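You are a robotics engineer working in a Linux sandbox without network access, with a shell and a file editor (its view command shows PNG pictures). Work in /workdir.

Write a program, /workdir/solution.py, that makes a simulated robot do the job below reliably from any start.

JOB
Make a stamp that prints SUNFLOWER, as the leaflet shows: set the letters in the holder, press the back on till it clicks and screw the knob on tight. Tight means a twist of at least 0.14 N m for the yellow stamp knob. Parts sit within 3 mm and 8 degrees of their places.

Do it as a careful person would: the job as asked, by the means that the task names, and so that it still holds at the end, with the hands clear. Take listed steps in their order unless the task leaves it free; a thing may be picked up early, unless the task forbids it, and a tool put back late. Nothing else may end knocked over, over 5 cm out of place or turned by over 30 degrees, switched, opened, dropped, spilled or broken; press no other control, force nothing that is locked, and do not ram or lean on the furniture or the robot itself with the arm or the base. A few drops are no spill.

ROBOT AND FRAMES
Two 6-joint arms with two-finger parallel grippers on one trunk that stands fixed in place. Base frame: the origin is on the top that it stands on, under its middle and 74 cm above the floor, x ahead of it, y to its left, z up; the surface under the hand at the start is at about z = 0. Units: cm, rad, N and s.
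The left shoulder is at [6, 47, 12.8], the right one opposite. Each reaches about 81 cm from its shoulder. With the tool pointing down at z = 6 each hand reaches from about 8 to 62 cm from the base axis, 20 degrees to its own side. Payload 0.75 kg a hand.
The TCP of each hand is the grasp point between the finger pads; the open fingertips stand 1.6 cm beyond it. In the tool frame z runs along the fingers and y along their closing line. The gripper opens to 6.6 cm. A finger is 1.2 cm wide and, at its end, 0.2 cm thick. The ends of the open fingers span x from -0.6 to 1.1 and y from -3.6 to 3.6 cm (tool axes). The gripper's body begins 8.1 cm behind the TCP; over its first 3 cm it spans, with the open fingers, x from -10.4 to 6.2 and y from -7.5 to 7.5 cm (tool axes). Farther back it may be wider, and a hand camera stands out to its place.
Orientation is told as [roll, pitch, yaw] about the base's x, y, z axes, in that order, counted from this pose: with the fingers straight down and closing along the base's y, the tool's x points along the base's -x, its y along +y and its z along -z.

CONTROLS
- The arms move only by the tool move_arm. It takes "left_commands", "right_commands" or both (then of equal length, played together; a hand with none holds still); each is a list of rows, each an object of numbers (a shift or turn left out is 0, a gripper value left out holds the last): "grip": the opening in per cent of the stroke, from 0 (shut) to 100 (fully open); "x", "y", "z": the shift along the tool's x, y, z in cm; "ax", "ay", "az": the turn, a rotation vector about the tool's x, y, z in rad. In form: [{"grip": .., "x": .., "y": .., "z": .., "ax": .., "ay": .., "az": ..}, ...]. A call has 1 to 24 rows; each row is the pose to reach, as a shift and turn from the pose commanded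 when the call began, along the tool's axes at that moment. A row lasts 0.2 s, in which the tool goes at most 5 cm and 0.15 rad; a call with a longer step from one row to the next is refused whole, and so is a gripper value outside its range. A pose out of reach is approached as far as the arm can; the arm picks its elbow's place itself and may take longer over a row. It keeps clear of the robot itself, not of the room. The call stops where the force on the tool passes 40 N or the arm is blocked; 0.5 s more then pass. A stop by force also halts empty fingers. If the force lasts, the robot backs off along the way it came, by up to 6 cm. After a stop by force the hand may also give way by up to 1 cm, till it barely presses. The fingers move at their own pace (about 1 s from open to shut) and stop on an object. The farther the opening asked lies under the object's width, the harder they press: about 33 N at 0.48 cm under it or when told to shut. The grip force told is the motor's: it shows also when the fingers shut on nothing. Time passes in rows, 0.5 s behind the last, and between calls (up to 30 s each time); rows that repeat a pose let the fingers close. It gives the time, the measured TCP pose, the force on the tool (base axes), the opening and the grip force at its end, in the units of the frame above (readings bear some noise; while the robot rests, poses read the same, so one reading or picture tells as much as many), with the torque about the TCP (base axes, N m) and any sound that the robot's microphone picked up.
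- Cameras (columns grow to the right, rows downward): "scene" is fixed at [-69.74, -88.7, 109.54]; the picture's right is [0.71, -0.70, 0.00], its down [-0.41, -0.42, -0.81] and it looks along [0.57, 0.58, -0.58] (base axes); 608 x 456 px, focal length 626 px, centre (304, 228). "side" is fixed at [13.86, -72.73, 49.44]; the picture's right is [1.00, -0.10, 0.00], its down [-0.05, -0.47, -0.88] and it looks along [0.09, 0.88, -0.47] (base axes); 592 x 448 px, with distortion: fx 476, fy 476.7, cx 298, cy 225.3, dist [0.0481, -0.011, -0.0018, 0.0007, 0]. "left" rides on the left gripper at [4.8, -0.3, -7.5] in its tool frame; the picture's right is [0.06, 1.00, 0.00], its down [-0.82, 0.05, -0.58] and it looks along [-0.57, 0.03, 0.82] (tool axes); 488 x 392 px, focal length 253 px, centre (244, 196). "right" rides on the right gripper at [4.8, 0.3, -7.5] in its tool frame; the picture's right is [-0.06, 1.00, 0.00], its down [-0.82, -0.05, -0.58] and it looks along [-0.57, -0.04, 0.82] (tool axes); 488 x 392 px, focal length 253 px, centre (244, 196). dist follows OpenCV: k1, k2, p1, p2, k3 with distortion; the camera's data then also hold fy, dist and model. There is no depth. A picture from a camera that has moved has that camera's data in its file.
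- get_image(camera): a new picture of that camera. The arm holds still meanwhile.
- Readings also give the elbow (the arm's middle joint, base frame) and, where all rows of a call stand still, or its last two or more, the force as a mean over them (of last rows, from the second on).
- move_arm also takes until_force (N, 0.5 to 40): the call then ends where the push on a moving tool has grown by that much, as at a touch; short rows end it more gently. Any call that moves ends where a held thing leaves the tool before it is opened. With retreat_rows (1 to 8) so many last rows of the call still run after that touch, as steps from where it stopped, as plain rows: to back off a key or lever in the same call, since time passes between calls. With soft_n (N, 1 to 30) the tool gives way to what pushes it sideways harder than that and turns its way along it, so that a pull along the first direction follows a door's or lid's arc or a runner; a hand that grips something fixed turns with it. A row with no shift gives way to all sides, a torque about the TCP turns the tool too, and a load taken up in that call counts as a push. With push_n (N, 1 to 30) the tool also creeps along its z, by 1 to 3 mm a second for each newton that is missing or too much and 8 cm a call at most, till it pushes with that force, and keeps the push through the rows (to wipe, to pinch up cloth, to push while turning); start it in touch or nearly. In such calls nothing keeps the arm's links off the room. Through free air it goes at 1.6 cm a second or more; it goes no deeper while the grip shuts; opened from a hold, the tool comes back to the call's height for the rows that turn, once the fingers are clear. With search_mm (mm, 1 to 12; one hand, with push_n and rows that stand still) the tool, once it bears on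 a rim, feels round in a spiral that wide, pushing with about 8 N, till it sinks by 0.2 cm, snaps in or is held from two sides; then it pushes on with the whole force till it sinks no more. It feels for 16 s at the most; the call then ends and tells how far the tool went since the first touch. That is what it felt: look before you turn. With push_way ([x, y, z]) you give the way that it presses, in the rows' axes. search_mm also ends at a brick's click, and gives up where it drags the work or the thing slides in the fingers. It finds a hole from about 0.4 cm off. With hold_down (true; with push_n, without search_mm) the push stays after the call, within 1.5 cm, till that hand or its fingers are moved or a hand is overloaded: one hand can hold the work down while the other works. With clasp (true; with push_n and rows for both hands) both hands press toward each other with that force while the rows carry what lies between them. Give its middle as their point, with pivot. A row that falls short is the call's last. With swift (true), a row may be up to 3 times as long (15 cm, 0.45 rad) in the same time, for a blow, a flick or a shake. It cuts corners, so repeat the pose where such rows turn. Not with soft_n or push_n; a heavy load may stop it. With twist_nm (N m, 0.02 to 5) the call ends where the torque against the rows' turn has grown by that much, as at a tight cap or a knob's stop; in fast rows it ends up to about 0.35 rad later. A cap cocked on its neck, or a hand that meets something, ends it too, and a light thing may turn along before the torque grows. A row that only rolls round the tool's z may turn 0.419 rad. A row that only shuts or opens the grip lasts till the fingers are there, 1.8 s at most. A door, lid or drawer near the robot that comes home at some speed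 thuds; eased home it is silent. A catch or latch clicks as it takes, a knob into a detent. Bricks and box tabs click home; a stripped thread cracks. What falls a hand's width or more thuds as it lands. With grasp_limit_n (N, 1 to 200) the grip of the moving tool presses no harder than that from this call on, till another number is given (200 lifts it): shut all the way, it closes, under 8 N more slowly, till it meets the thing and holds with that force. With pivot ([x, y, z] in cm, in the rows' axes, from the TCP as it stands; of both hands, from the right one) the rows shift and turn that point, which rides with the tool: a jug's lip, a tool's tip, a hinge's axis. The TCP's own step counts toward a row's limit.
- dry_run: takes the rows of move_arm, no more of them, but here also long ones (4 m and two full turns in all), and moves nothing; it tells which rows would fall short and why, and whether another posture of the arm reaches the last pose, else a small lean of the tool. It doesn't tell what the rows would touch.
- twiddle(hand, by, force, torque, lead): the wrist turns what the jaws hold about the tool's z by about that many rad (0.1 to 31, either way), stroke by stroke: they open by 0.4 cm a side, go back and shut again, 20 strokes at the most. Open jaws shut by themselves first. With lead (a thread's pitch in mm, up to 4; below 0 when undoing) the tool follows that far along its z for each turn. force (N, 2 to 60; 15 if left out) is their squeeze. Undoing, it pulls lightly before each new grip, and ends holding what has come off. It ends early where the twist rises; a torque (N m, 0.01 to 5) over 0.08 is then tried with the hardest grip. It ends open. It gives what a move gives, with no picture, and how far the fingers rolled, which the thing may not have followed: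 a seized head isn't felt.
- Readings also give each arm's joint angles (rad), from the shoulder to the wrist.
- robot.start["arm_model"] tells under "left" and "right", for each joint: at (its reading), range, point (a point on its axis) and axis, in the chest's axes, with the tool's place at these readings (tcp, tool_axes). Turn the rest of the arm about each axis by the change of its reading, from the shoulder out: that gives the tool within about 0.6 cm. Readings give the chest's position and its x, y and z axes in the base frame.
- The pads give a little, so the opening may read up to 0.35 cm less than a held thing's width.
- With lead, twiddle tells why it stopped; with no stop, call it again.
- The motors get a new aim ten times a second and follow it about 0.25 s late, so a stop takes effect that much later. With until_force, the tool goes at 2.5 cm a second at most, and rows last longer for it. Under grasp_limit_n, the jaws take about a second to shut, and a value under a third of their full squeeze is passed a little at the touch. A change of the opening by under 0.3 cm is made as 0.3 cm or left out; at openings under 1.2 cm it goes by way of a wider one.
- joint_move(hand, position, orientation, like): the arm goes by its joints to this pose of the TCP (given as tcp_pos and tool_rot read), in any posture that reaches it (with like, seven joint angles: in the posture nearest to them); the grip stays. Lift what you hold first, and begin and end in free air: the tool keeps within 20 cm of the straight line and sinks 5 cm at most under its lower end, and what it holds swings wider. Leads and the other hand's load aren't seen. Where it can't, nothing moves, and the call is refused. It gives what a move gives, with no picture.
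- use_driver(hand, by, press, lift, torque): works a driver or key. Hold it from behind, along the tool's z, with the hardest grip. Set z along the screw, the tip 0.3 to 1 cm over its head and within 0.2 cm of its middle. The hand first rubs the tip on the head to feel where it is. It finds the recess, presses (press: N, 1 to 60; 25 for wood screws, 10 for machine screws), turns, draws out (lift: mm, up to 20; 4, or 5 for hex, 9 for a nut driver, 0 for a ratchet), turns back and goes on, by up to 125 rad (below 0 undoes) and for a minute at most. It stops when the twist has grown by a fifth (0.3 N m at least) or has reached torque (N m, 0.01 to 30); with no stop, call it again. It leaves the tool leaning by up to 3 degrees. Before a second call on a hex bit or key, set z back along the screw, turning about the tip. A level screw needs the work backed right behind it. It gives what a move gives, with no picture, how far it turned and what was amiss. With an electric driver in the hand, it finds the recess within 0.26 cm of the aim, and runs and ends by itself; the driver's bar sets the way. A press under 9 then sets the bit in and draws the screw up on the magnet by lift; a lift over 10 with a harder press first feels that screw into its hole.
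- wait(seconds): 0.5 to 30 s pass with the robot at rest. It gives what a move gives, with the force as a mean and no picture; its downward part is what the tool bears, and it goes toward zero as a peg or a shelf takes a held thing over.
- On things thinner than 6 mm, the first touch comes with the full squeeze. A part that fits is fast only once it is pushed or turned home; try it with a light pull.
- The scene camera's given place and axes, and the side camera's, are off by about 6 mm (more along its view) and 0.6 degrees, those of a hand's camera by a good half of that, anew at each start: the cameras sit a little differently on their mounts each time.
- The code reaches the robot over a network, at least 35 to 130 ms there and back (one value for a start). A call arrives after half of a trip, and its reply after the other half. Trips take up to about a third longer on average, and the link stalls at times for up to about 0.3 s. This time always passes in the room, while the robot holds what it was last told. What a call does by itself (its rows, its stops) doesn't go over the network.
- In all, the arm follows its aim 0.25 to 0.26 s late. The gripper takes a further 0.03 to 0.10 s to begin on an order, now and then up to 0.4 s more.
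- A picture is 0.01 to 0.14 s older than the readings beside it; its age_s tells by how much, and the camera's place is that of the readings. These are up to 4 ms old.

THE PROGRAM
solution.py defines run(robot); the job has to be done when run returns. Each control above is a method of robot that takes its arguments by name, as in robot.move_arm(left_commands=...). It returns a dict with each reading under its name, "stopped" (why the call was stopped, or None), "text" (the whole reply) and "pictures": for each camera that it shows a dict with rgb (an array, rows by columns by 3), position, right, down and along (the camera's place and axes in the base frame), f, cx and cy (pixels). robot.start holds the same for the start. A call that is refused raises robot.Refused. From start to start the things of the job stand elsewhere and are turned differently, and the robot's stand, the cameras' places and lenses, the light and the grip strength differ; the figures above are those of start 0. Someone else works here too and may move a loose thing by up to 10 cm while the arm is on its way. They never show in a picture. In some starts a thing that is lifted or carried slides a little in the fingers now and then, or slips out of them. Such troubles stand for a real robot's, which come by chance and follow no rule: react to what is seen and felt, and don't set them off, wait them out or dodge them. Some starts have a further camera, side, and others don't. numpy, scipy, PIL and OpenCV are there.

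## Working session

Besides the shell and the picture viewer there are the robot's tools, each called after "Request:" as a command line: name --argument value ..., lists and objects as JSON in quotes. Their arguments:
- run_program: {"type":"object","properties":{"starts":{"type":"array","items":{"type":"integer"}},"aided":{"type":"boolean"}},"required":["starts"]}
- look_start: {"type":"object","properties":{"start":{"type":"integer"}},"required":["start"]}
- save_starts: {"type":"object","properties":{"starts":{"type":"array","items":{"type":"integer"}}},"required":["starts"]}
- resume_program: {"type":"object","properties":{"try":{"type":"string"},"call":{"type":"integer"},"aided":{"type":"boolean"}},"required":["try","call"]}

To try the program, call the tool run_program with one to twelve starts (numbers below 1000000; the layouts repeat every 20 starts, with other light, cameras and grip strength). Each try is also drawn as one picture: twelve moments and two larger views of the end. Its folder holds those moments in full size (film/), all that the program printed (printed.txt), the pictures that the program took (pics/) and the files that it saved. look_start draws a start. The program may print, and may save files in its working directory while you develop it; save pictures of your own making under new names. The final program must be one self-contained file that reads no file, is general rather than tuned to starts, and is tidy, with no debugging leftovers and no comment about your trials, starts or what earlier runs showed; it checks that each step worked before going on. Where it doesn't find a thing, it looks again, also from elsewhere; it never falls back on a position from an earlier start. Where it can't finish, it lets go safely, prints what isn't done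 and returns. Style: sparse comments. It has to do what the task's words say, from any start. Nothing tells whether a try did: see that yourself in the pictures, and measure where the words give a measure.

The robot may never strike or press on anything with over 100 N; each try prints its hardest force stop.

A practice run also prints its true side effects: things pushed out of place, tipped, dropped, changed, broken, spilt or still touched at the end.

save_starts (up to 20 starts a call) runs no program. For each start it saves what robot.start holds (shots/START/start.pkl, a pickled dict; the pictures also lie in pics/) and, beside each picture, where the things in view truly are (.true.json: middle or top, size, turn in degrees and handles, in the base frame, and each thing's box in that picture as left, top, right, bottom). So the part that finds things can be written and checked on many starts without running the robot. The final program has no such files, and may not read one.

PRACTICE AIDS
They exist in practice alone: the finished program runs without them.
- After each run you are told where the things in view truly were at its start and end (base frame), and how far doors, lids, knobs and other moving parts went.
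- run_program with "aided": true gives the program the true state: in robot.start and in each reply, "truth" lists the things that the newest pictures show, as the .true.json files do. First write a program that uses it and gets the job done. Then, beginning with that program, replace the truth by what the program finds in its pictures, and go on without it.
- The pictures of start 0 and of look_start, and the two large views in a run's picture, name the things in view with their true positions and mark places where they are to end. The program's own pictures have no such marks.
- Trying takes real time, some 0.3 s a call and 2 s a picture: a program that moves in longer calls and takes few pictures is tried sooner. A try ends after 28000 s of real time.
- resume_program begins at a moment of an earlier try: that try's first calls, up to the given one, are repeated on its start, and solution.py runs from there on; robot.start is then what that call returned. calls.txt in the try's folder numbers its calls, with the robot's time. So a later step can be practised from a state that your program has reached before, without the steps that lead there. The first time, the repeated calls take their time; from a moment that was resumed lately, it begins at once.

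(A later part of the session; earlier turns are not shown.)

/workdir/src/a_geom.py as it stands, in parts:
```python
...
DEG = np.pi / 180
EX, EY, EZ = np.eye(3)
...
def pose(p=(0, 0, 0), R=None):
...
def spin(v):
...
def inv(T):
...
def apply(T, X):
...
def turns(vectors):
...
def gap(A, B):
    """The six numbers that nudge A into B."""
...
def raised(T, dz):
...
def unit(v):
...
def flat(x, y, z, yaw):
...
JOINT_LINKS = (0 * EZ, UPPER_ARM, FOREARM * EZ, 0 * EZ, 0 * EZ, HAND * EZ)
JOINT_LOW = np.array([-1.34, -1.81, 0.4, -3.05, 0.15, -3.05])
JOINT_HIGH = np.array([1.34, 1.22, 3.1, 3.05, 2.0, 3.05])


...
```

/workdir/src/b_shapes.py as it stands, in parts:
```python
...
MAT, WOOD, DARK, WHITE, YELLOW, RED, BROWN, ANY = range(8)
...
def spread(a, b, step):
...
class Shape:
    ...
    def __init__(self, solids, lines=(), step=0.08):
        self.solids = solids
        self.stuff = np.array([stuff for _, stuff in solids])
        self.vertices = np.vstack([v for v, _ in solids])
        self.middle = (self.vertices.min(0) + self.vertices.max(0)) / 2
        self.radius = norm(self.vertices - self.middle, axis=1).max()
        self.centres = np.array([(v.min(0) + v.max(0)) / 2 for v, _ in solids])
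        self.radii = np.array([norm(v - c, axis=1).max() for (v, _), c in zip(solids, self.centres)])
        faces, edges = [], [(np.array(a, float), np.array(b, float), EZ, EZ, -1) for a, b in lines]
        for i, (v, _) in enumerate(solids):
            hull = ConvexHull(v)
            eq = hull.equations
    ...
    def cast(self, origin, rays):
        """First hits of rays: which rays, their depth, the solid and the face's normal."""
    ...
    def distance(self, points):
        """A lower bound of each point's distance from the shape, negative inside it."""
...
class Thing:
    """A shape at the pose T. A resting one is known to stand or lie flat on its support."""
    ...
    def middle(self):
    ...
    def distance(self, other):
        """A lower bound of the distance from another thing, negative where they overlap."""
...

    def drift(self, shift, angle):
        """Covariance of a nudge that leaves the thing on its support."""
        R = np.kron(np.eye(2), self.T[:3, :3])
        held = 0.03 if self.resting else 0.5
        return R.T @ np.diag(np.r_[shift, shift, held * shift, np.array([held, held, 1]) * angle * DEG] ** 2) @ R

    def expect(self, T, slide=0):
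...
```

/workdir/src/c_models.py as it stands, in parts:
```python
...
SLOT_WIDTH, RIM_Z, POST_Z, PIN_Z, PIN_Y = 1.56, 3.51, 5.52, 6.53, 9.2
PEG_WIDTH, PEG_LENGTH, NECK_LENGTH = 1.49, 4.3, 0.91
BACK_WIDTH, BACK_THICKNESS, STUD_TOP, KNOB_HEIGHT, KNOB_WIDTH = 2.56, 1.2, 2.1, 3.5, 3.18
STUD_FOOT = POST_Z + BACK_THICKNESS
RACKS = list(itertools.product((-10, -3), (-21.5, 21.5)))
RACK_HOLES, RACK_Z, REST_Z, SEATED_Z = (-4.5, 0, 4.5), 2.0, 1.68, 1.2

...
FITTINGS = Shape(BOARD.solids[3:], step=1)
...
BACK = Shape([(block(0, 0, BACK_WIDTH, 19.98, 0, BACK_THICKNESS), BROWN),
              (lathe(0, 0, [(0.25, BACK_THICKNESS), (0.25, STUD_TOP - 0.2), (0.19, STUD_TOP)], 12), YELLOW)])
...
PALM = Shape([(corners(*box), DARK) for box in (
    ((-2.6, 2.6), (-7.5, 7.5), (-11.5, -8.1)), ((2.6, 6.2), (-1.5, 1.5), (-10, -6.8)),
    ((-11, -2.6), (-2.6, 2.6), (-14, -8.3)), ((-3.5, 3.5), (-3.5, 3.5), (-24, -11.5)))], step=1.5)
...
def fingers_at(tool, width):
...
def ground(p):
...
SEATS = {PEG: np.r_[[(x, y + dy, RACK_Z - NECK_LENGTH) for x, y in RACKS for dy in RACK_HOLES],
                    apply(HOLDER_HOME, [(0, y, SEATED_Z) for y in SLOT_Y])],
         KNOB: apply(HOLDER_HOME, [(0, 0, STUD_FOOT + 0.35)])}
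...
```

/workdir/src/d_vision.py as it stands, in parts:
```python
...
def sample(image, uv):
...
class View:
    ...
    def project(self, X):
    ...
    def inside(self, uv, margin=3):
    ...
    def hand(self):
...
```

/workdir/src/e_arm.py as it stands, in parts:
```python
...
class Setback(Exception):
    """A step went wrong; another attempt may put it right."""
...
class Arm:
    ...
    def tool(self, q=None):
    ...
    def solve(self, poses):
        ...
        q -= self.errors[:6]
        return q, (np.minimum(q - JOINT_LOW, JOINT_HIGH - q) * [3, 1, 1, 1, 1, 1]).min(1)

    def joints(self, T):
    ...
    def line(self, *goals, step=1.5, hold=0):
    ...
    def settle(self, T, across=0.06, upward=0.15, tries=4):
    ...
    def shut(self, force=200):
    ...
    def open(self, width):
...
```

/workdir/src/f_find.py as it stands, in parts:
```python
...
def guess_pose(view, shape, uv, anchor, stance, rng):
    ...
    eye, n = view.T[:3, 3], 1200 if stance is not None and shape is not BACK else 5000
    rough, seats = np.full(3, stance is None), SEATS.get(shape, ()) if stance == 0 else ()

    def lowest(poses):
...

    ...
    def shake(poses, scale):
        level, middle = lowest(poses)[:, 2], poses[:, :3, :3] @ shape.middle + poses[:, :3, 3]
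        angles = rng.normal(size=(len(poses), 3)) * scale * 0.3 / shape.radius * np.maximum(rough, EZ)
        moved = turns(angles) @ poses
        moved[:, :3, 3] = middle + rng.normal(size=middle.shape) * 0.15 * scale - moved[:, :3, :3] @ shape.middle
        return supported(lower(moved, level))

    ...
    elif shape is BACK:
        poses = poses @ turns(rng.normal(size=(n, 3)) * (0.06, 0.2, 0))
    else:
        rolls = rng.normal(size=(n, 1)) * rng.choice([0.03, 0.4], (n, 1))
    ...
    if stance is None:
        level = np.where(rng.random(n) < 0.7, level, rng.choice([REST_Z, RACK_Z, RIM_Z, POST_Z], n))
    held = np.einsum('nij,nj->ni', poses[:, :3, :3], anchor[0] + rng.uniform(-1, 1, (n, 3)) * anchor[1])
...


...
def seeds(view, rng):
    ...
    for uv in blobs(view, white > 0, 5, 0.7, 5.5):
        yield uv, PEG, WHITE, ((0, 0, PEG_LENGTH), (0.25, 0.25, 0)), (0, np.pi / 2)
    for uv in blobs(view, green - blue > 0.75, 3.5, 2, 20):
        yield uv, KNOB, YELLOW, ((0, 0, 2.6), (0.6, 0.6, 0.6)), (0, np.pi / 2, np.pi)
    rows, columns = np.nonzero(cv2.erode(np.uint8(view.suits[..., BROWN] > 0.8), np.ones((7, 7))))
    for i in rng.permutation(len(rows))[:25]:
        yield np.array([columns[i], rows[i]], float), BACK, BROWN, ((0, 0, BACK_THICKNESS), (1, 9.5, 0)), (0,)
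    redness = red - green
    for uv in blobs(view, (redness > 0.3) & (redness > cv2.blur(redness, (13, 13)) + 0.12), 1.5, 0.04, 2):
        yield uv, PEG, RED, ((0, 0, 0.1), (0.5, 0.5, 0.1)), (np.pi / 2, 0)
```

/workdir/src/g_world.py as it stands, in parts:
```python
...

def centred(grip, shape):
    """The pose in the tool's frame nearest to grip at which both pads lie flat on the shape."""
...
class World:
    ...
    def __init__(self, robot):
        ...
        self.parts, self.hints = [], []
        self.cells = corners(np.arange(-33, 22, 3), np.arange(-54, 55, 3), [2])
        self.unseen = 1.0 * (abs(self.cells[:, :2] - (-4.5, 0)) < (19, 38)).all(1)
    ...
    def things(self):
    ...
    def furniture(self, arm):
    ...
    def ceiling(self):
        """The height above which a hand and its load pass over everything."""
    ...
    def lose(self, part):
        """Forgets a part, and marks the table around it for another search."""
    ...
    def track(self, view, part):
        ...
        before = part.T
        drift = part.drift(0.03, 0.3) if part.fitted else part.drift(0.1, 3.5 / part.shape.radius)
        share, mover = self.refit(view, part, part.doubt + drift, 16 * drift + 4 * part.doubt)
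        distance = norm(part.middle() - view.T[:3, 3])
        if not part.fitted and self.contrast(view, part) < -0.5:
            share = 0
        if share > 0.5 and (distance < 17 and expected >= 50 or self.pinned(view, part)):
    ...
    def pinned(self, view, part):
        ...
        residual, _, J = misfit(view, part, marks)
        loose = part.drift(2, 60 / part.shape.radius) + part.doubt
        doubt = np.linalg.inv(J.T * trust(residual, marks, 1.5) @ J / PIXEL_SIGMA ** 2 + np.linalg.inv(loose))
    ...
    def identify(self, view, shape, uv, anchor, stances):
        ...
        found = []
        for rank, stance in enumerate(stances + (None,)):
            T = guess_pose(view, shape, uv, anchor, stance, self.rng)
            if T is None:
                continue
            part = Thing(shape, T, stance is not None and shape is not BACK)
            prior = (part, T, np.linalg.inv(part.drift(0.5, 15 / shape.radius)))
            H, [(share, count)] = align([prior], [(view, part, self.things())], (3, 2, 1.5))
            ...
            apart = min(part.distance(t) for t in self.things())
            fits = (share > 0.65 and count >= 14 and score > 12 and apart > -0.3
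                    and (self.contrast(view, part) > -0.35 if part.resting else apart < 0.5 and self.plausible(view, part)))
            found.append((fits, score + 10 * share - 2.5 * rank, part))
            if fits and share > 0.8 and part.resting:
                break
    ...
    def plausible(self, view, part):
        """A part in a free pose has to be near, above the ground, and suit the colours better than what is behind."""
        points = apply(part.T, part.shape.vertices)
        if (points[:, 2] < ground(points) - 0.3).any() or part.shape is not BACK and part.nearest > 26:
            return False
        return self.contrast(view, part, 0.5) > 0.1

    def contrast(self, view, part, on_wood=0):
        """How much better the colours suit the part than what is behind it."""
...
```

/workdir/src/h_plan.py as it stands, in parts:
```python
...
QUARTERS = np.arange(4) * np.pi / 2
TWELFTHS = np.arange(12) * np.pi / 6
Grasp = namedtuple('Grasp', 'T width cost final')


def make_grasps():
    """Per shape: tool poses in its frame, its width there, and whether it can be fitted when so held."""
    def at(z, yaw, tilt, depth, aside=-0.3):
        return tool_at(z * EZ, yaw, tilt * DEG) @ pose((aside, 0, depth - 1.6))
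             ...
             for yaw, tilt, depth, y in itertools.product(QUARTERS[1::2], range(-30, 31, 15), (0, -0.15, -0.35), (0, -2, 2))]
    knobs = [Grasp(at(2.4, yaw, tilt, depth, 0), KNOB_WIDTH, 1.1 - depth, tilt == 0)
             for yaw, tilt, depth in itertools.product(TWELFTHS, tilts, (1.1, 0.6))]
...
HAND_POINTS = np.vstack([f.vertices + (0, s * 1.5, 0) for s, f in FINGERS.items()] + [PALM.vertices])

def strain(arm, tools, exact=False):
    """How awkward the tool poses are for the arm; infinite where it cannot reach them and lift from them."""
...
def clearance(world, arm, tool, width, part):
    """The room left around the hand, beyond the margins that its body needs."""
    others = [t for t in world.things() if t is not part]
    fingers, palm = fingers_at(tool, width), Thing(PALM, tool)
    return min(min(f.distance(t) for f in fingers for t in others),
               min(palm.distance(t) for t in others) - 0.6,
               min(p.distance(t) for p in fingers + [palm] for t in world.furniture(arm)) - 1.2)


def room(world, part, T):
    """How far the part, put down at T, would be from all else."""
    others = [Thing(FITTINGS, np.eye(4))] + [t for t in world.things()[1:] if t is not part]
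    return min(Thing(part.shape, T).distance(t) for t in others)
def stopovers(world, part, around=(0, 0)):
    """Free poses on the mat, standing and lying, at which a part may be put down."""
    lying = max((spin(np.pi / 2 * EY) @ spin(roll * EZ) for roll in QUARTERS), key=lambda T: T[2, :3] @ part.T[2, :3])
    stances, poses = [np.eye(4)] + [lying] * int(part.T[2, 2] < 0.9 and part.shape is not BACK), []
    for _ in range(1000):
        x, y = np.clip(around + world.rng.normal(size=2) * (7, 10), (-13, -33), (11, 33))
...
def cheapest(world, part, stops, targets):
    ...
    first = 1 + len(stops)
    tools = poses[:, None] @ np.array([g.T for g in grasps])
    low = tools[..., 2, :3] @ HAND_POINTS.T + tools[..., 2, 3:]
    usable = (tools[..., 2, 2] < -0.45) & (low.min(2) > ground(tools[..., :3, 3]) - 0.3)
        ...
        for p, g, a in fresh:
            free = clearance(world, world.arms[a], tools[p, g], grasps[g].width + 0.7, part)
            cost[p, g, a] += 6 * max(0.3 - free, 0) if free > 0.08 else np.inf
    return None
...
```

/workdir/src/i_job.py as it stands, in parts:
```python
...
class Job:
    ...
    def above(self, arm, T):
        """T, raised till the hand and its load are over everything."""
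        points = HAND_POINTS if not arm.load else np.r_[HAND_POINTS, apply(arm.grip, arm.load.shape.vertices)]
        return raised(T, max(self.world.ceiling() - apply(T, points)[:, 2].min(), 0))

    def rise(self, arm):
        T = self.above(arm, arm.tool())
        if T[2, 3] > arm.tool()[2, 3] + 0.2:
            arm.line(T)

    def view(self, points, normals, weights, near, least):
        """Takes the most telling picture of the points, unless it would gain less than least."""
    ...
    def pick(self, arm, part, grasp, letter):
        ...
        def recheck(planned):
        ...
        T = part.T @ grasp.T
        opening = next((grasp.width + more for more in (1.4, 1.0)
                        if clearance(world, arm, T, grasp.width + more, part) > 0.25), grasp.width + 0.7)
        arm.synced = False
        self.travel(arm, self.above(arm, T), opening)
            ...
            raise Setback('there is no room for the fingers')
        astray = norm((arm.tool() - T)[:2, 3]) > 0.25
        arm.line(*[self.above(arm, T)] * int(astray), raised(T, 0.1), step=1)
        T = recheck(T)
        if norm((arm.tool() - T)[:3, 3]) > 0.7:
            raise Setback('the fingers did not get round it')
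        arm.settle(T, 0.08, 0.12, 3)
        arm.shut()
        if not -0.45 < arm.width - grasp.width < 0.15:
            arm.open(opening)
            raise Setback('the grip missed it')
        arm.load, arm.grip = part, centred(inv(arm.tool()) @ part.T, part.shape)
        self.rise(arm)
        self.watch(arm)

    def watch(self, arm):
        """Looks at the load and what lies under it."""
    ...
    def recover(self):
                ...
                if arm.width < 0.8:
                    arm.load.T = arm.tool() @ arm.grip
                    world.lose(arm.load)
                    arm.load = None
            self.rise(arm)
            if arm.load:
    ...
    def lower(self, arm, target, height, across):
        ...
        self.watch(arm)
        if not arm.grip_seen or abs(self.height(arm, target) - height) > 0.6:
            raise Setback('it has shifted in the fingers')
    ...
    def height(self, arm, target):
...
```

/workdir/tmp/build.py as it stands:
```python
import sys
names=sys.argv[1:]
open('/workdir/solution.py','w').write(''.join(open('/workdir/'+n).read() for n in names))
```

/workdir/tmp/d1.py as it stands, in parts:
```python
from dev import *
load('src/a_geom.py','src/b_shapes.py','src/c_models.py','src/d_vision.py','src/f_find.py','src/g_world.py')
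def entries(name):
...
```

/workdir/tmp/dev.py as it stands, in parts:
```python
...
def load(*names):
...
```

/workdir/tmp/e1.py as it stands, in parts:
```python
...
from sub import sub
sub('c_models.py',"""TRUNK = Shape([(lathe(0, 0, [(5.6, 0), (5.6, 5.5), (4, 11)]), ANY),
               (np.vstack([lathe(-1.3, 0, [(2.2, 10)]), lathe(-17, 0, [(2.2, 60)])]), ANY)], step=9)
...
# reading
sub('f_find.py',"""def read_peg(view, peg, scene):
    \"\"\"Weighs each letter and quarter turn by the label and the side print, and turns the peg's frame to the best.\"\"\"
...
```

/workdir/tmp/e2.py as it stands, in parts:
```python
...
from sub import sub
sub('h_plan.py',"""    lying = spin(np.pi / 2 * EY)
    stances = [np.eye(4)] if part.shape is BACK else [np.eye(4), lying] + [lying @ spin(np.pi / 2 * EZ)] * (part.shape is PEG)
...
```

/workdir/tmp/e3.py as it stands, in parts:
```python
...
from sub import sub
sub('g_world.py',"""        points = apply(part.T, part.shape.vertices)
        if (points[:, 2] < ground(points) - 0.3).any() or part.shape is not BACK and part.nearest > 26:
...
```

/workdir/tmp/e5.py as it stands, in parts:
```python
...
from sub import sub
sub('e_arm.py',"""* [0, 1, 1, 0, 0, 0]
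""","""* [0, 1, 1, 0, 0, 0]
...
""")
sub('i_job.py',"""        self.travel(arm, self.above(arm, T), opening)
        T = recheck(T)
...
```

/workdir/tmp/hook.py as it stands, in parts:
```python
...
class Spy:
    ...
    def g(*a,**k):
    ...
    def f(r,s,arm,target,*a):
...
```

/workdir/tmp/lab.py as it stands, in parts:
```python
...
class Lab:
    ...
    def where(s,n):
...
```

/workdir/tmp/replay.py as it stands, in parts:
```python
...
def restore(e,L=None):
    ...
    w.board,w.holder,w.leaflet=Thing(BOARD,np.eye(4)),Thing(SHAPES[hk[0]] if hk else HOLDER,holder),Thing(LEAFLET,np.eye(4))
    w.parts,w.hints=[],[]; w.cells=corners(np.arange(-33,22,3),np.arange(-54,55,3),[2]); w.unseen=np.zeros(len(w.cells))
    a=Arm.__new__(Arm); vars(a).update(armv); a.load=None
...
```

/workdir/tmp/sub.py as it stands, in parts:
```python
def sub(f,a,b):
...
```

View /workdir/tmp/a.png

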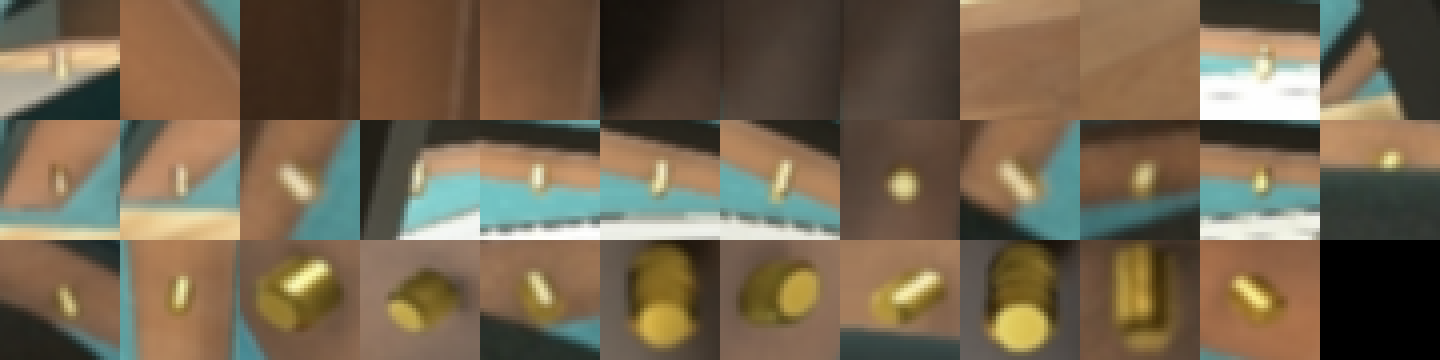

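```bash
cd /workdir; cat > tmp/e6.py <<'E'
import sys; sys.path.insert(0,'tmp')
from sub import sub
# waist limits
sub('a_geom.py',"""JOINT_LOW = np.array([-1.34, -1.81, 0.4, -3.05, 0.15, -3.05])
JOINT_HIGH = np.array([1.34, 1.22, 3.1, 3.05, 2.0, 3.05])
""","""JOINT_RANGES = {side: np.array([waist, (-1.81, 1.22), (0.4, 3.1), (-3.05, 3.05), (0.15, 2.0), (-3.05, 3.05)]).T
                for side, waist in (('left', (-1.34, 1.05)), ('right', (-1.05, 1.34)))}
""")
sub('e_arm.py',"""        return q, (np.minimum(q - JOINT_LOW, JOINT_HIGH - q) * [3, 1, 1, 1, 1, 1]).min(1)
""","""        return q, self.slack(q)

    def slack(self, q):
        low, high = JOINT_RANGES[self.side]
        return (np.minimum(q - low, high - q) * [3, 1, 1, 1, 1, 1]).min(1)
""")
sub('h_plan.py',"""        if ((path > JOINT_LOW).all() and (path < JOINT_HIGH).all() or not (up or aside)) \\
""","""        if (arm.slack(path).min() > 0 or not (up or aside)) \\
""")
# drift
sub('b_shapes.py',"""        self.centres = np.array(""","""        self.levers = norm(np.cross((self.vertices - self.middle)[:, None], np.eye(3)), axis=2).max(0)
        self.centres = np.array(""")
sub('b_shapes.py',"""    def drift(self, shift, angle):
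        \"\"\"Covariance of a nudge that leaves the thing on its support.\"\"\"
        R = np.kron(np.eye(2), self.T[:3, :3])
        held = 0.03 if self.resting else 0.5
        return R.T @ np.diag(np.r_[shift, shift, held * shift, np.array([held, held, 1]) * angle * DEG] ** 2) @ R
""","""    def drift(self, shift):
        \"\"\"Covariance of a nudge of about that size which leaves the thing on its support.\"\"\"
        R = np.kron(np.eye(2), self.T[:3, :3])
        held = 0.03 if self.resting else 0.5
        root = R.T @ np.diag([1, 1, held, held, held, 1]) @ R * shift * np.r_[1, 1, 1, 0.5 / self.shape.levers]
        return root @ root.T
""")
sub('g_world.py',"part.drift(0.03, 0.3) if part.fitted else part.drift(0.1, 3.5 / part.shape.radius)","part.drift(0.02 if part.fitted else 0.1)")
sub('g_world.py',"part.drift(2, 60 / part.shape.radius)","part.drift(2)")
sub('g_world.py',"part.drift(0.5, 15 / shape.radius)","part.drift(0.5)")
# back in any roll
sub('f_find.py',"""((0, 0, PEG_LENGTH), (0.25, 0.25, 0)), (0, np.pi / 2)""","""((0, 0, PEG_LENGTH), (0.25, 0.25, 0)), (0, np.pi / 2, None)""")
sub('f_find.py',"""(0, np.pi / 2, np.pi)
""","""(0, np.pi / 2, np.pi, None)
""")
sub('f_find.py',"""        yield np.array([columns[i], rows[i]], float), BACK, BROWN, ((0, 0, BACK_THICKNESS), (1, 9.5, 0)), (0,)
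""","""        uv = np.array([columns[i], rows[i]], float)
        yield uv, BACK, BROWN, ((0, 0, 0.7), (1.1, 9.5, 0.4)), (0, None, np.pi / 2, ON_ITS_STUD)
""")
sub('f_find.py',"""(0.5, 0.5, 0.1)), (np.pi / 2, 0)""","""(0.5, 0.5, 0.1)), (np.pi / 2, 0, np.pi, None)""")
sub('f_find.py',"""        poses = poses @ turns(rng.normal(size=(n, 3)) * (0.06, 0.2, 0))
""","""        rolls = np.where(rng.random((n, 1)) < 0.6, rng.normal(size=(n, 1)) * 0.2, rng.uniform(0, np.pi, (n, 1)))
        poses = poses @ turns(rng.normal(size=(n, 1)) * rng.choice([0.06, 0.2], (n, 1)) * EX) @ turns(rolls * EY)
""")
sub('f_find.py',"""[REST_Z, RACK_Z, RIM_Z, POST_Z]""","""[REST_Z, RACK_Z, RIM_Z, POST_Z, PIN_Z]""")
sub('f_find.py',"""* scale * 0.3 / shape.radius * np.maximum(rough, EZ)
        moved = turns(angles) @ poses
""","""* scale * 0.3
        moved = poses @ turns(angles / shape.levers) if stance is None else turns(angles * EZ / shape.radius) @ poses
""")
sub('f_find.py',"""    rough, seats = np.full(3, stance is None), SEATS.get(shape, ()) if stance == 0 else ()
""","""    seats = SEATS.get(shape, ()) if stance == 0 else ()
""")
sub('c_models.py',"""STUD_FOOT = POST_Z + BACK_THICKNESS
""","""STUD_FOOT = POST_Z + BACK_THICKNESS
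ON_ITS_STUD = 141 * DEG
""")
sub('g_world.py',"enumerate(stances + (None,))","enumerate(stances)")
sub('g_world.py',"""            fits = (share > 0.65 and count >= 14 and score > 12 and apart > -0.3
                    and (self.contrast(view, part) > -0.35 if part.resting else apart < 0.5 and self.plausible(view, part)))
            found.append((fits, score + 10 * share - 2.5 * rank, part))
""","""            fits = (share > 0.65 and count >= 14 and score > 12 and apart > -0.3
                    and (self.contrast(view, part) > -0.35 if part.resting else apart < 0.5 and self.plausible(view, part)))
            found.append((fits, score + 10 * share - 2.5 * min(rank, 2), part))
""")
sub('g_world.py',"""            if T is None:
                continue
""","""            if T is None or norm(self.cells[:, :2] - T[:2, 3], axis=1).min() > 3:
                continue
""")
sub('g_world.py',"np.arange(-54, 55, 3)","np.arange(-48, 49, 3)")
sub('g_world.py',"""        if (points[:, 2] < ground(points) - 0.3).any() or part.shape is not BACK and part.nearest > 26:
            return False
        return self.contrast(view, part, 0.5) > 0.1
""","""        near = part.nearest < NEAR and view.inside(view.project(part.middle())[0])
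        return ((points[:, 2] > ground(points) - 0.3).all() and (near or part.shape is BACK and part.T[2, 2] > 0.85)
                and self.contrast(view, part, 0.5) > 0.1 and not self.lacks_stud(view, part))

    def lacks_stud(self, view, part):
        \"\"\"Whether a back's stud should show in the picture and does not.\"\"\"
        if part.shape is not BACK:
            return False
        uv, depth = view.project(apply(part.T, spread(BACK_THICKNESS * EZ, STUD_TOP * EZ, 0.1)))
        _, which, stuff, _ = view.cast(uv, [part] + [t for t in self.things() if t is not part] + view.hand())
        due = (which == 0) & (stuff == YELLOW) & view.inside(uv, 12) & (depth > 1) & (depth < NEAR - 3)
        if due.sum() < 4:
            return False
        around = np.ones((2 * int(0.6 * view.f / depth.mean()) + 1,) * 2)
        return sample(cv2.dilate(view.suits[..., YELLOW].copy(), around), uv[due]).max() < 0.1
""")
sub('g_world.py',"""        if not part.fitted and self.contrast(view, part) < -0.5:
""","""        if not part.fitted and (self.contrast(view, part) < -0.5 or self.lacks_stud(view, part)):
""")
sub('g_world.py',"""def centred(grip, shape):""","""NEAR = 26


def centred(grip, shape):""")
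# grasps
sub('h_plan.py',"""Grasp = namedtuple('Grasp', 'T width cost final')
""","""Grasp = namedtuple('Grasp', 'T width cost final held', defaults=[None])
""")
sub('h_plan.py',"""    \"\"\"Per shape: tool poses in its frame, its width there, and whether it can be fitted when so held.\"\"\"
""","""    \"\"\"Per shape: tool poses in its frame, its width there, whether it can be fitted when so held, and the
    tool's pose once the grip has turned it, if it does.\"\"\"
""")
sub('h_plan.py',"""    knobs = [Grasp(""","""    for side, yaw, tilt, y, askew in itertools.product((-90, 90), QUARTERS[1::2], (-30, -15, 0, 15), (-2, 2), (0, -25, 25)):
        T, held = (pose((0, y, BACK_THICKNESS / 2)) @ spin(roll * DEG * EY) @ at(0, yaw, tilt, 0) for roll in (side + askew, side))
        backs.append(Grasp(T, BACK_THICKNESS, abs(askew) / 8, False, held))
    knobs = [Grasp(""")
sub('h_plan.py',"""    tools = poses[:, None] @ np.array([g.T for g in grasps])
""","""    tools = poses[:, None] @ np.array([g.T if g.held is None else g.held for g in grasps])
    tools[0] = part.T @ np.array([g.T for g in grasps])
""")
sub('h_plan.py',"""grasps[g].width + 0.7, part)
            cost""","""span(grasps[g], p == 0) + 0.7, part)
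            cost""")
sub('h_plan.py',"""def strain(arm""","""def span(grasp, untouched=True):
    \"\"\"The opening that just goes round the part.\"\"\"
    askew = norm(gap(grasp.T, grasp.held)[3:]) if untouched and grasp.held is not None else 0
    return grasp.width + BACK_WIDTH * np.sin(askew)


def approach(tool):
    \"\"\"The poses by which the hand comes to a grip from straight above: a slanting hand goes along its pads last.\"\"\"
    closing = tool[:3, 1]
    return [pose(2.2 * unit(EZ - closing[2] * closing)) @ tool] * int(abs(closing[2]) > 0.2) + [tool]


def strain(arm""")
sub('h_plan.py',"""    fingers, palm = fingers_at(tool, width), Thing(PALM, tool)
    return min(min(f.distance(t) for f in fingers for t in others),
               min(palm.distance(t) for t in others) - 0.6,
               min(p.distance(t) for p in fingers + [palm] for t in world.furniture(arm)) - 1.2)
""","""    fingers = [finger for T in approach(tool) for finger in fingers_at(T, width)]
    palms = [Thing(PALM, T) for T in approach(tool)]
    return min(min(finger.distance(t) for finger in fingers for t in others),
               min(palm.distance(t) for palm in palms for t in others) - 0.6,
               min(body.distance(t) for body in fingers + palms for t in world.furniture(arm)) - 1.2)
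""")
sub('h_plan.py',"""    others = [Thing(FITTINGS, np.eye(4))] + """,""" others = [Thing(FITTINGS, np.eye(4)), world.leaflet] + """.rjust(len(""" others = [Thing(FITTINGS, np.eye(4)), world.leaflet] + """)+3))
sub('h_plan.py',"""    \"\"\"Free poses on the mat, standing and lying, at which a part may be put down.\"\"\"
    lying = max((spin(np.pi / 2 * EY) @ spin(roll * EZ) for roll in QUARTERS), key=lambda T: T[2, :3] @ part.T[2, :3])
    stances, poses = [np.eye(4)] + [lying] * int(part.T[2, 2] < 0.9 and part.shape is not BACK), []
""","""    \"\"\"Free poses on the mat at which a part may be put down. An overturned back is let go so that it tips flat.\"\"\"
    stances, poses = [np.eye(4)], []
    if part.T[2, 2] < 0.85:
        lying = ([spin(roll * DEG * EY) for roll in (-45, 45)] if part.shape is BACK
                 else [spin(np.pi / 2 * EY) @ spin(roll * EZ) for roll in QUARTERS])
        stances.append(max(lying, key=lambda T: T[2, :3] @ part.T[2, :3]))
""")
# job
sub('i_job.py',"""        \"\"\"T, raised till the hand and its load are over everything.\"\"\"
""","""        \"\"\"T, raised till the hand and its load are over everything.\"\"\"
        T = T if arm.load else approach(T)[0]
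""")
sub('i_job.py',"""        T = self.above(arm, arm.tool())
        if T[2, 3] > arm.tool()[2, 3] + 0.2:
            arm.line(T)
""","""        T = arm.tool()
        if self.lowest(arm, T) < self.world.ceiling() - 0.2:
            arm.line(*[] if arm.load else approach(T)[:-1], self.above(arm, T))
""")
sub('i_job.py',"""        points = HAND_POINTS if not arm.load else np.r_[HAND_POINTS, apply(arm.grip, arm.load.shape.vertices)]
        return raised(T, max(self.world.ceiling() - apply(T, points)[:, 2].min(), 0))
""","""        return raised(T, max(self.world.ceiling() - self.lowest(arm, T), 0))

    def lowest(self, arm, T):
        points = HAND_POINTS if not arm.load else np.r_[HAND_POINTS, apply(arm.grip, arm.load.shape.vertices)]
        return apply(T, points)[:, 2].min()
""")
sub('i_job.py',"""        opening = next((grasp.width + more for more in (1.4, 1.0)
                        if clearance(world, arm, T, grasp.width + more, part) > 0.25), grasp.width + 0.7)
""","""        opening = next((span(grasp) + more for more in (1.4, 1.0)
                        if clearance(world, arm, T, span(grasp) + more, part) > 0.25), span(grasp) + 0.7)
""")
sub('i_job.py',"""        astray = norm((arm.tool() - T)[:2, 3]) > 0.25
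        arm.line(*[self.above(arm, T)] * int(astray), raised(T, 0.1), step=1)
        T = recheck(T)
        if norm((arm.tool() - T)[:3, 3]) > 0.7:
            raise Setback('the fingers did not get round it')
        arm.settle(T, 0.08, 0.12, 3)
        arm.shut()
        if not -0.45 < arm.width - grasp.width < 0.15:
            arm.open(opening)
            raise Setback('the grip missed it')
        arm.load, arm.grip = part, centred(inv(arm.tool()) @ part.T, part.shape)
        self.rise(arm)
        self.watch(arm)
""","""        astray = norm((arm.tool() - self.above(arm, T))[:2, 3]) > 0.25
        arm.line(*[self.above(arm, T)] * int(astray), *approach(raised(T, 0.1)), step=1)
        T = recheck(T)
        if norm((arm.tool() - T)[:3, 3]) > 0.7:
            world.lose(part)
            raise Setback('the fingers did not get round it')
        arm.settle(T, 0.08, 0.12, 3)
        arm.shut()
        if not grasp.width - 0.45 < arm.width < span(grasp) + 0.15:
            arm.open(opening)
            world.lose(part)
            raise Setback('the grip missed it')
        arm.load, arm.grip = part, centred(inv(arm.tool()) @ part.T, part.shape)
        self.rise(arm)
        self.watch(arm)
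""")
sub('i_job.py',"""abs(self.height(arm, target) - height) > 0.6:""","""abs(self.height(arm, target) - height - 0.3) > 1:""")
E
python tmp/e6.py; sed -i 's/np.arange(-54,55,3)/np.arange(-48,49,3)/' tmp/replay.py; grep -n "leaflet\] +" src/h_plan.py; python tmp/replay.py 023_start33 97-101 104-108; python tmp/sd.py 023_start33 97 104 105 | grep -A5 "seed back"
```

```text
72:    others = [Thing(FITTINGS, np.eye(4)), world.leaflet] + [t for t in world.things()[1:] if t is not part]
97 O:1.00/1 y?:0.81/1 W:1.00/0 S:1.00/1 R:1.00/1 knob:0.97/0 F:1.00/1 L:1.00/1 U:1.00/1 N:1.00/1 E:1.00/1 +back~:0.00/2
98 knob:1.00/1 +back~:0.00/3 LOST back:0.55
99 O:0.97/1 S:0.98/1 knob:0.90/0 F:0.99/1 L:1.00/1 U:0.97/1 N:0.97/1 +back~:0.00/1 LOST back:0.82
100 +back~:0.00/19 LOST back:0.78
    FALSE [3.017 4.126 1.834] [ 0.569  0.236 -0.787] 0.8899999999999999 [np.float64(-0.0), np.float64(3.0)]
104 knob:0.84/1 LOST back:0.25
105 A:0.95/1 S:1.00/1 knob:0.82/1 F:1.00/1 L:1.00/1 U:1.00/1 N:1.00/1
106 A:0.98/1 S:0.96/1 knob:0.97/0 D:1.00/2 U:1.00/1
107 O:1.00/1 W:1.00/0 S:1.00/1 R:1.00/1 knob:0.86/1 F:1.00/1 L:1.00/1 U:1.00/1 N:1.00/1 E:1.00/1 +back~:0.00/9
    FALSE [9.048 8.056 3.065] [ 0.933 -0.028 -0.358] 0.8900000000000001 [np.float64(0.0), np.float64(4.71)]
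 seed back [266.  51.] [-0.8 12.5  1. ]
      False [ 0.78 90.  ] score [14.3] err 0.25 con 0.7
      False [  0.99 117.  ] score [21.2] err 0.24 con 1.0
      False [ 0.18 24.  ] score [9.8] err 2.4 con 0.77
      False [  0.99 117.  ] score [21.1] err 0.27 con 1.0
   -> True
--
 seed back [236. 135.] [8.1 5.  1. ]
      False [ 0.33 28.  ] score [5.] err 2.3 con -0.1
      False [ 0.78 75.  ] score [16.7] err 0.15 con 0.87
      False [ 0.75 73.  ] score [12.4] err 1.39 con -0.16
      False [ 0.28 34.  ] score [4.3] err 1.2 con -0.8
   -> True
--
 seed back [257. 146.] [ 8.8 14.4  1. ]
      False [0.07 5.  ] score [5.4] err 5.69 con -0.12
      False [ 0.95 42.  ] score [23.7] err 0.67 con 0.44
      False [ 0.93 39.  ] score [24.] err 0.03 con 0.53
      False [ 0.18 20.  ] score [-0.8] err 1.12 con 0.98
   -> True
```

```bash
cd /workdir; ls; cat mk.sh; wc -l src/*; cat tmp/hook.py; cat tmp/noletters.py
```

```text
mk.sh
old
pics
runs
shots
solution.py
src
start0
tmp
#!/bin/bash
cd /workdir; python tmp/build.py src/[a-i]_*.py "$@" && python -c "import ast;ast.parse(open('solution.py').read())" && wc -l solution.py
  138 src/a_geom.py
  130 src/b_shapes.py
  126 src/c_models.py
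  244 src/d_vision.py
  228 src/e_arm.py
  209 src/f_find.py
  247 src/g_world.py
  181 src/h_plan.py
  428 src/i_job.py
 1931 total


import pickle,time,sys,traceback
CUT=[1300]; MOVES=[]; LOG=[]; OUT=open('log.txt','w'); NOW=[0.,0]; TR={}; T0=time.time()
def say(*a): print(f'{NOW[0]:6.1f} c{NOW[1]}',*[np.round(x,2).tolist() if isinstance(x,(np.ndarray,float)) else x for x in a],file=OUT,flush=True)
def truth(reply): return {t['name']:t for t in reply.get('truth',[])} if not isinstance(reply.get('truth'),dict) else {t['name']:t for t in reply['truth']['things']}
class Spy:
    def __init__(s,r): s.r=r; s.start=r.start; s.Refused=r.Refused; s.f=open('texts.txt','w'); TR.update(truth(r.start))
    def __getattr__(s,k):
        def call(**a):
            r=getattr(s.r,k)(**a); NOW[1]+=1; NOW[0]=r.get('time',NOW[0]) or NOW[0]; TR.update(truth(r)); s.last=r
            t=[l for l in r['text'].split('\n') if not l.startswith(('left_','right_','chest','left joints','right joints','stops so far'))]
            if NOW[0]>CUT[0]: CUT[0]=1e9; raise KeyboardInterrupt
            side='left' if 'left_commands' in a or a.get('hand')=='left' else 'right'
            print(NOW[1],k,side if k!='get_image' else '',{x:(len(y) if 'commands' in x else y) for x,y in a.items() if x not in('position','orientation')},*([r[side+x] for x in('_tcp_pos','_ft_force','_ft_torque','_width')] if k!='get_image' else []),' | '.join(t)[:400],file=s.f,flush=True)
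            if len(t)>1 and k!='get_image': say('   !!',' | '.join(t[1:])[:200])
            return r
        return call
KIND={PEG:'peg',BACK:'back',KNOB:'knob',HOLDER:'holder',STAMP:'stamp',BOARD:'board'}
def label(p):
    if p.shape is not PEG: return KIND[p.shape]
    l=list(GLYPHS)[p.ink.max(1).argmax()]; return l if p.reads(l) else l.lower()+'?'
def offset():
    return np.r_[TR['stamp board']['centre'][:2],0] if 'stamp board' in TR else None
def err(p):
    B=offset()
    if B is None: return ''
    d,n=min((norm(np.array(t['centre'])-B-p.middle()),n) for n,t in TR.items() if KIND[p.shape] in n) if any(KIND[p.shape] in n for n in TR) else (99,'')
    return f'/{n[7] if p.shape is PEG else ""}{d*10:.0f}'
def mm(d): return (d*[10,10,10,1000,1000,1000]).round(1)
def wrapm(cls,name,before=None,after=None):
    f=getattr(cls,name) if isinstance(cls,type) else cls[name]
    def g(*a,**k):
        if before: before(*a,**k)
        r=f(*a,**k)
        if after: after(r,*a,**k)
        return r
    if isinstance(cls,type): setattr(cls,name,g)
    else: cls[name]=g
SH={}
_look=World.look
def look(self,arm,picture=None):
    picture=picture or self.robot.get_image(camera=arm.side)['pictures'][arm.side]; before=arm.tool(); SH.clear(); old=list(self.parts); t=time.process_time()
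    state=pickle.dumps(([(KIND[p.shape],{k:v for k,v in vars(p).items() if k!='shape'},p is arm.load) for p in self.parts],{k:v for k,v in vars(arm).items() if k not in('robot','lens','window','load','reply')},self.holder.T,KIND[self.holder.shape]))
    v=_look(self,arm,picture)
    say('look',len(LOG),arm.side[0],f'{time.process_time()-t:.1f}s',SH.get('cam'),'mv',mm(gap(before,arm.tool()))[:3],' '.join(f"{'+' if p not in old else ''}{label(p)}{'' if p.resting else '~'}{'*' if p is arm.load else ''}:{SH.get(id(p),0):.2f}{err(p)}" for p in self.parts if id(p) in SH or p not in old),*[f'LOST {label(p)}:{SH.get(id(p),0):.2f}{err(p)}' for p in old if p not in self.parts])
    LOG.append(dict(side=arm.side,tag=str(NOW[1]),pic=dict(picture,rgb=cv2.imencode('.png',picture['rgb'])[1]),T=v.T,w=arm.width,mount=arm.mount,truth=dict(TR),things=[(KIND[p.shape],p.T) for p in self.things()],labels=[label(p) for p in self.parts],B=offset(),state=state))
    return v
World.look=look
wrapm(World,'refit',after=lambda r,s,v,p,*a:SH.update({id(p):r[0]}))
def _al(r,movers,*a):
    if isinstance(movers[0][0],View): SH['cam']=f'{r[1][0,0]:.2f}/{r[1][0,1]:.0f} h{r[1][1,1]:.0f}'
wrapm(globals(),'align',after=_al)
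wrapm(globals(),'plan',before=lambda *a:SH.update(t=time.process_time()),after=lambda r,w,p,t:r and say('PLAN',label(p),p.middle(),f'up{p.T[2,2]:.2f}',r[0].side,'pitch',np.arcsin((p.T@r[1].T)[2,0])/DEG,'cost',r[1].cost,'final' if r[2] is None else ('stop',r[2][:3,3].round(1).tolist(),round(r[2][2,2],2)),f"{time.process_time()-SH['t']:.1f}s"))
for n in('set_letter','press_back','screw_knob','inspect','scan','put_down','tighten','start_knob'):
    wrapm(Job,n,before=lambda s,*a,n=n:say('>>',n,*[label(x) if isinstance(x,Thing) else x for x in a if not isinstance(x,(Arm,np.ndarray))]))
def _rel(tag):
    def f(r,s,arm,target,*a):
        if arm.load: say('  ',tag,mm(gap(target(),arm.tool()@arm.grip)),arm.wrench()[:3])
    return f
wrapm(Job,'lower',after=_rel('lower')); wrapm(Job,'feel_in',before=lambda *a:_rel('before')(None,*a),after=_rel('felt'))
wrapm(Job,'pick',after=lambda r,s,arm,p,g,l:say('   picked',arm.width,mm(gap(g.T,inv(arm.grip)))))
wrapm(Arm,'bear',after=lambda r,a,f:say('   bear',f,a.wrench(),a.tool()[:3,3]))
wrapm(Arm,'roll',after=lambda r,a,*x,**k:say('   roll',x[0],a.q[5],a.wrench(),a.width,a.tool()[:3,3]))
_order=Arm.order
def order(self,orders,grip=None):
    q=self.q; _order(self,orders,grip)
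    MOVES.append(dict(side=self.side,call=NOW[1],who=[f.name for f in traceback.extract_stack()[-7:-1]],q0=q,orders=np.array(orders),q1=self.q,w=self.wrench(),drag=self.drag.copy(),load=bool(self.load),raw=self.reply[self.side+'_joint angles']))
Arm.order=order
def _init(self,*a):
    Exception.__init__(self,*a); say('SETBACK',*a,[f.name for f in traceback.extract_stack()[-5:-1]]); BACKS.append(f'{NOW[0]:.0f}:{a[0][:28]}')
BACKS=[]; Setback.__init__=_init
_run=run
import builtins
def print(*a,**k):
    if not str(a[0]).startswith('Setback'): builtins.print(*a,**k)
def run(robot):
    try: _run(Spy(robot))
    except KeyboardInterrupt: print('CUT')
    finally:
        pickle.dump(LOG,open('log.pkl','wb')); pickle.dump(MOVES,open('moves.pkl','wb')); print(f't{NOW[0]:.0f} real{time.time()-T0:.0f} cpu{time.process_time():.0f} looks{len(LOG)}',BACKS[:12])

Job.unset_slots=lambda s:[]
```

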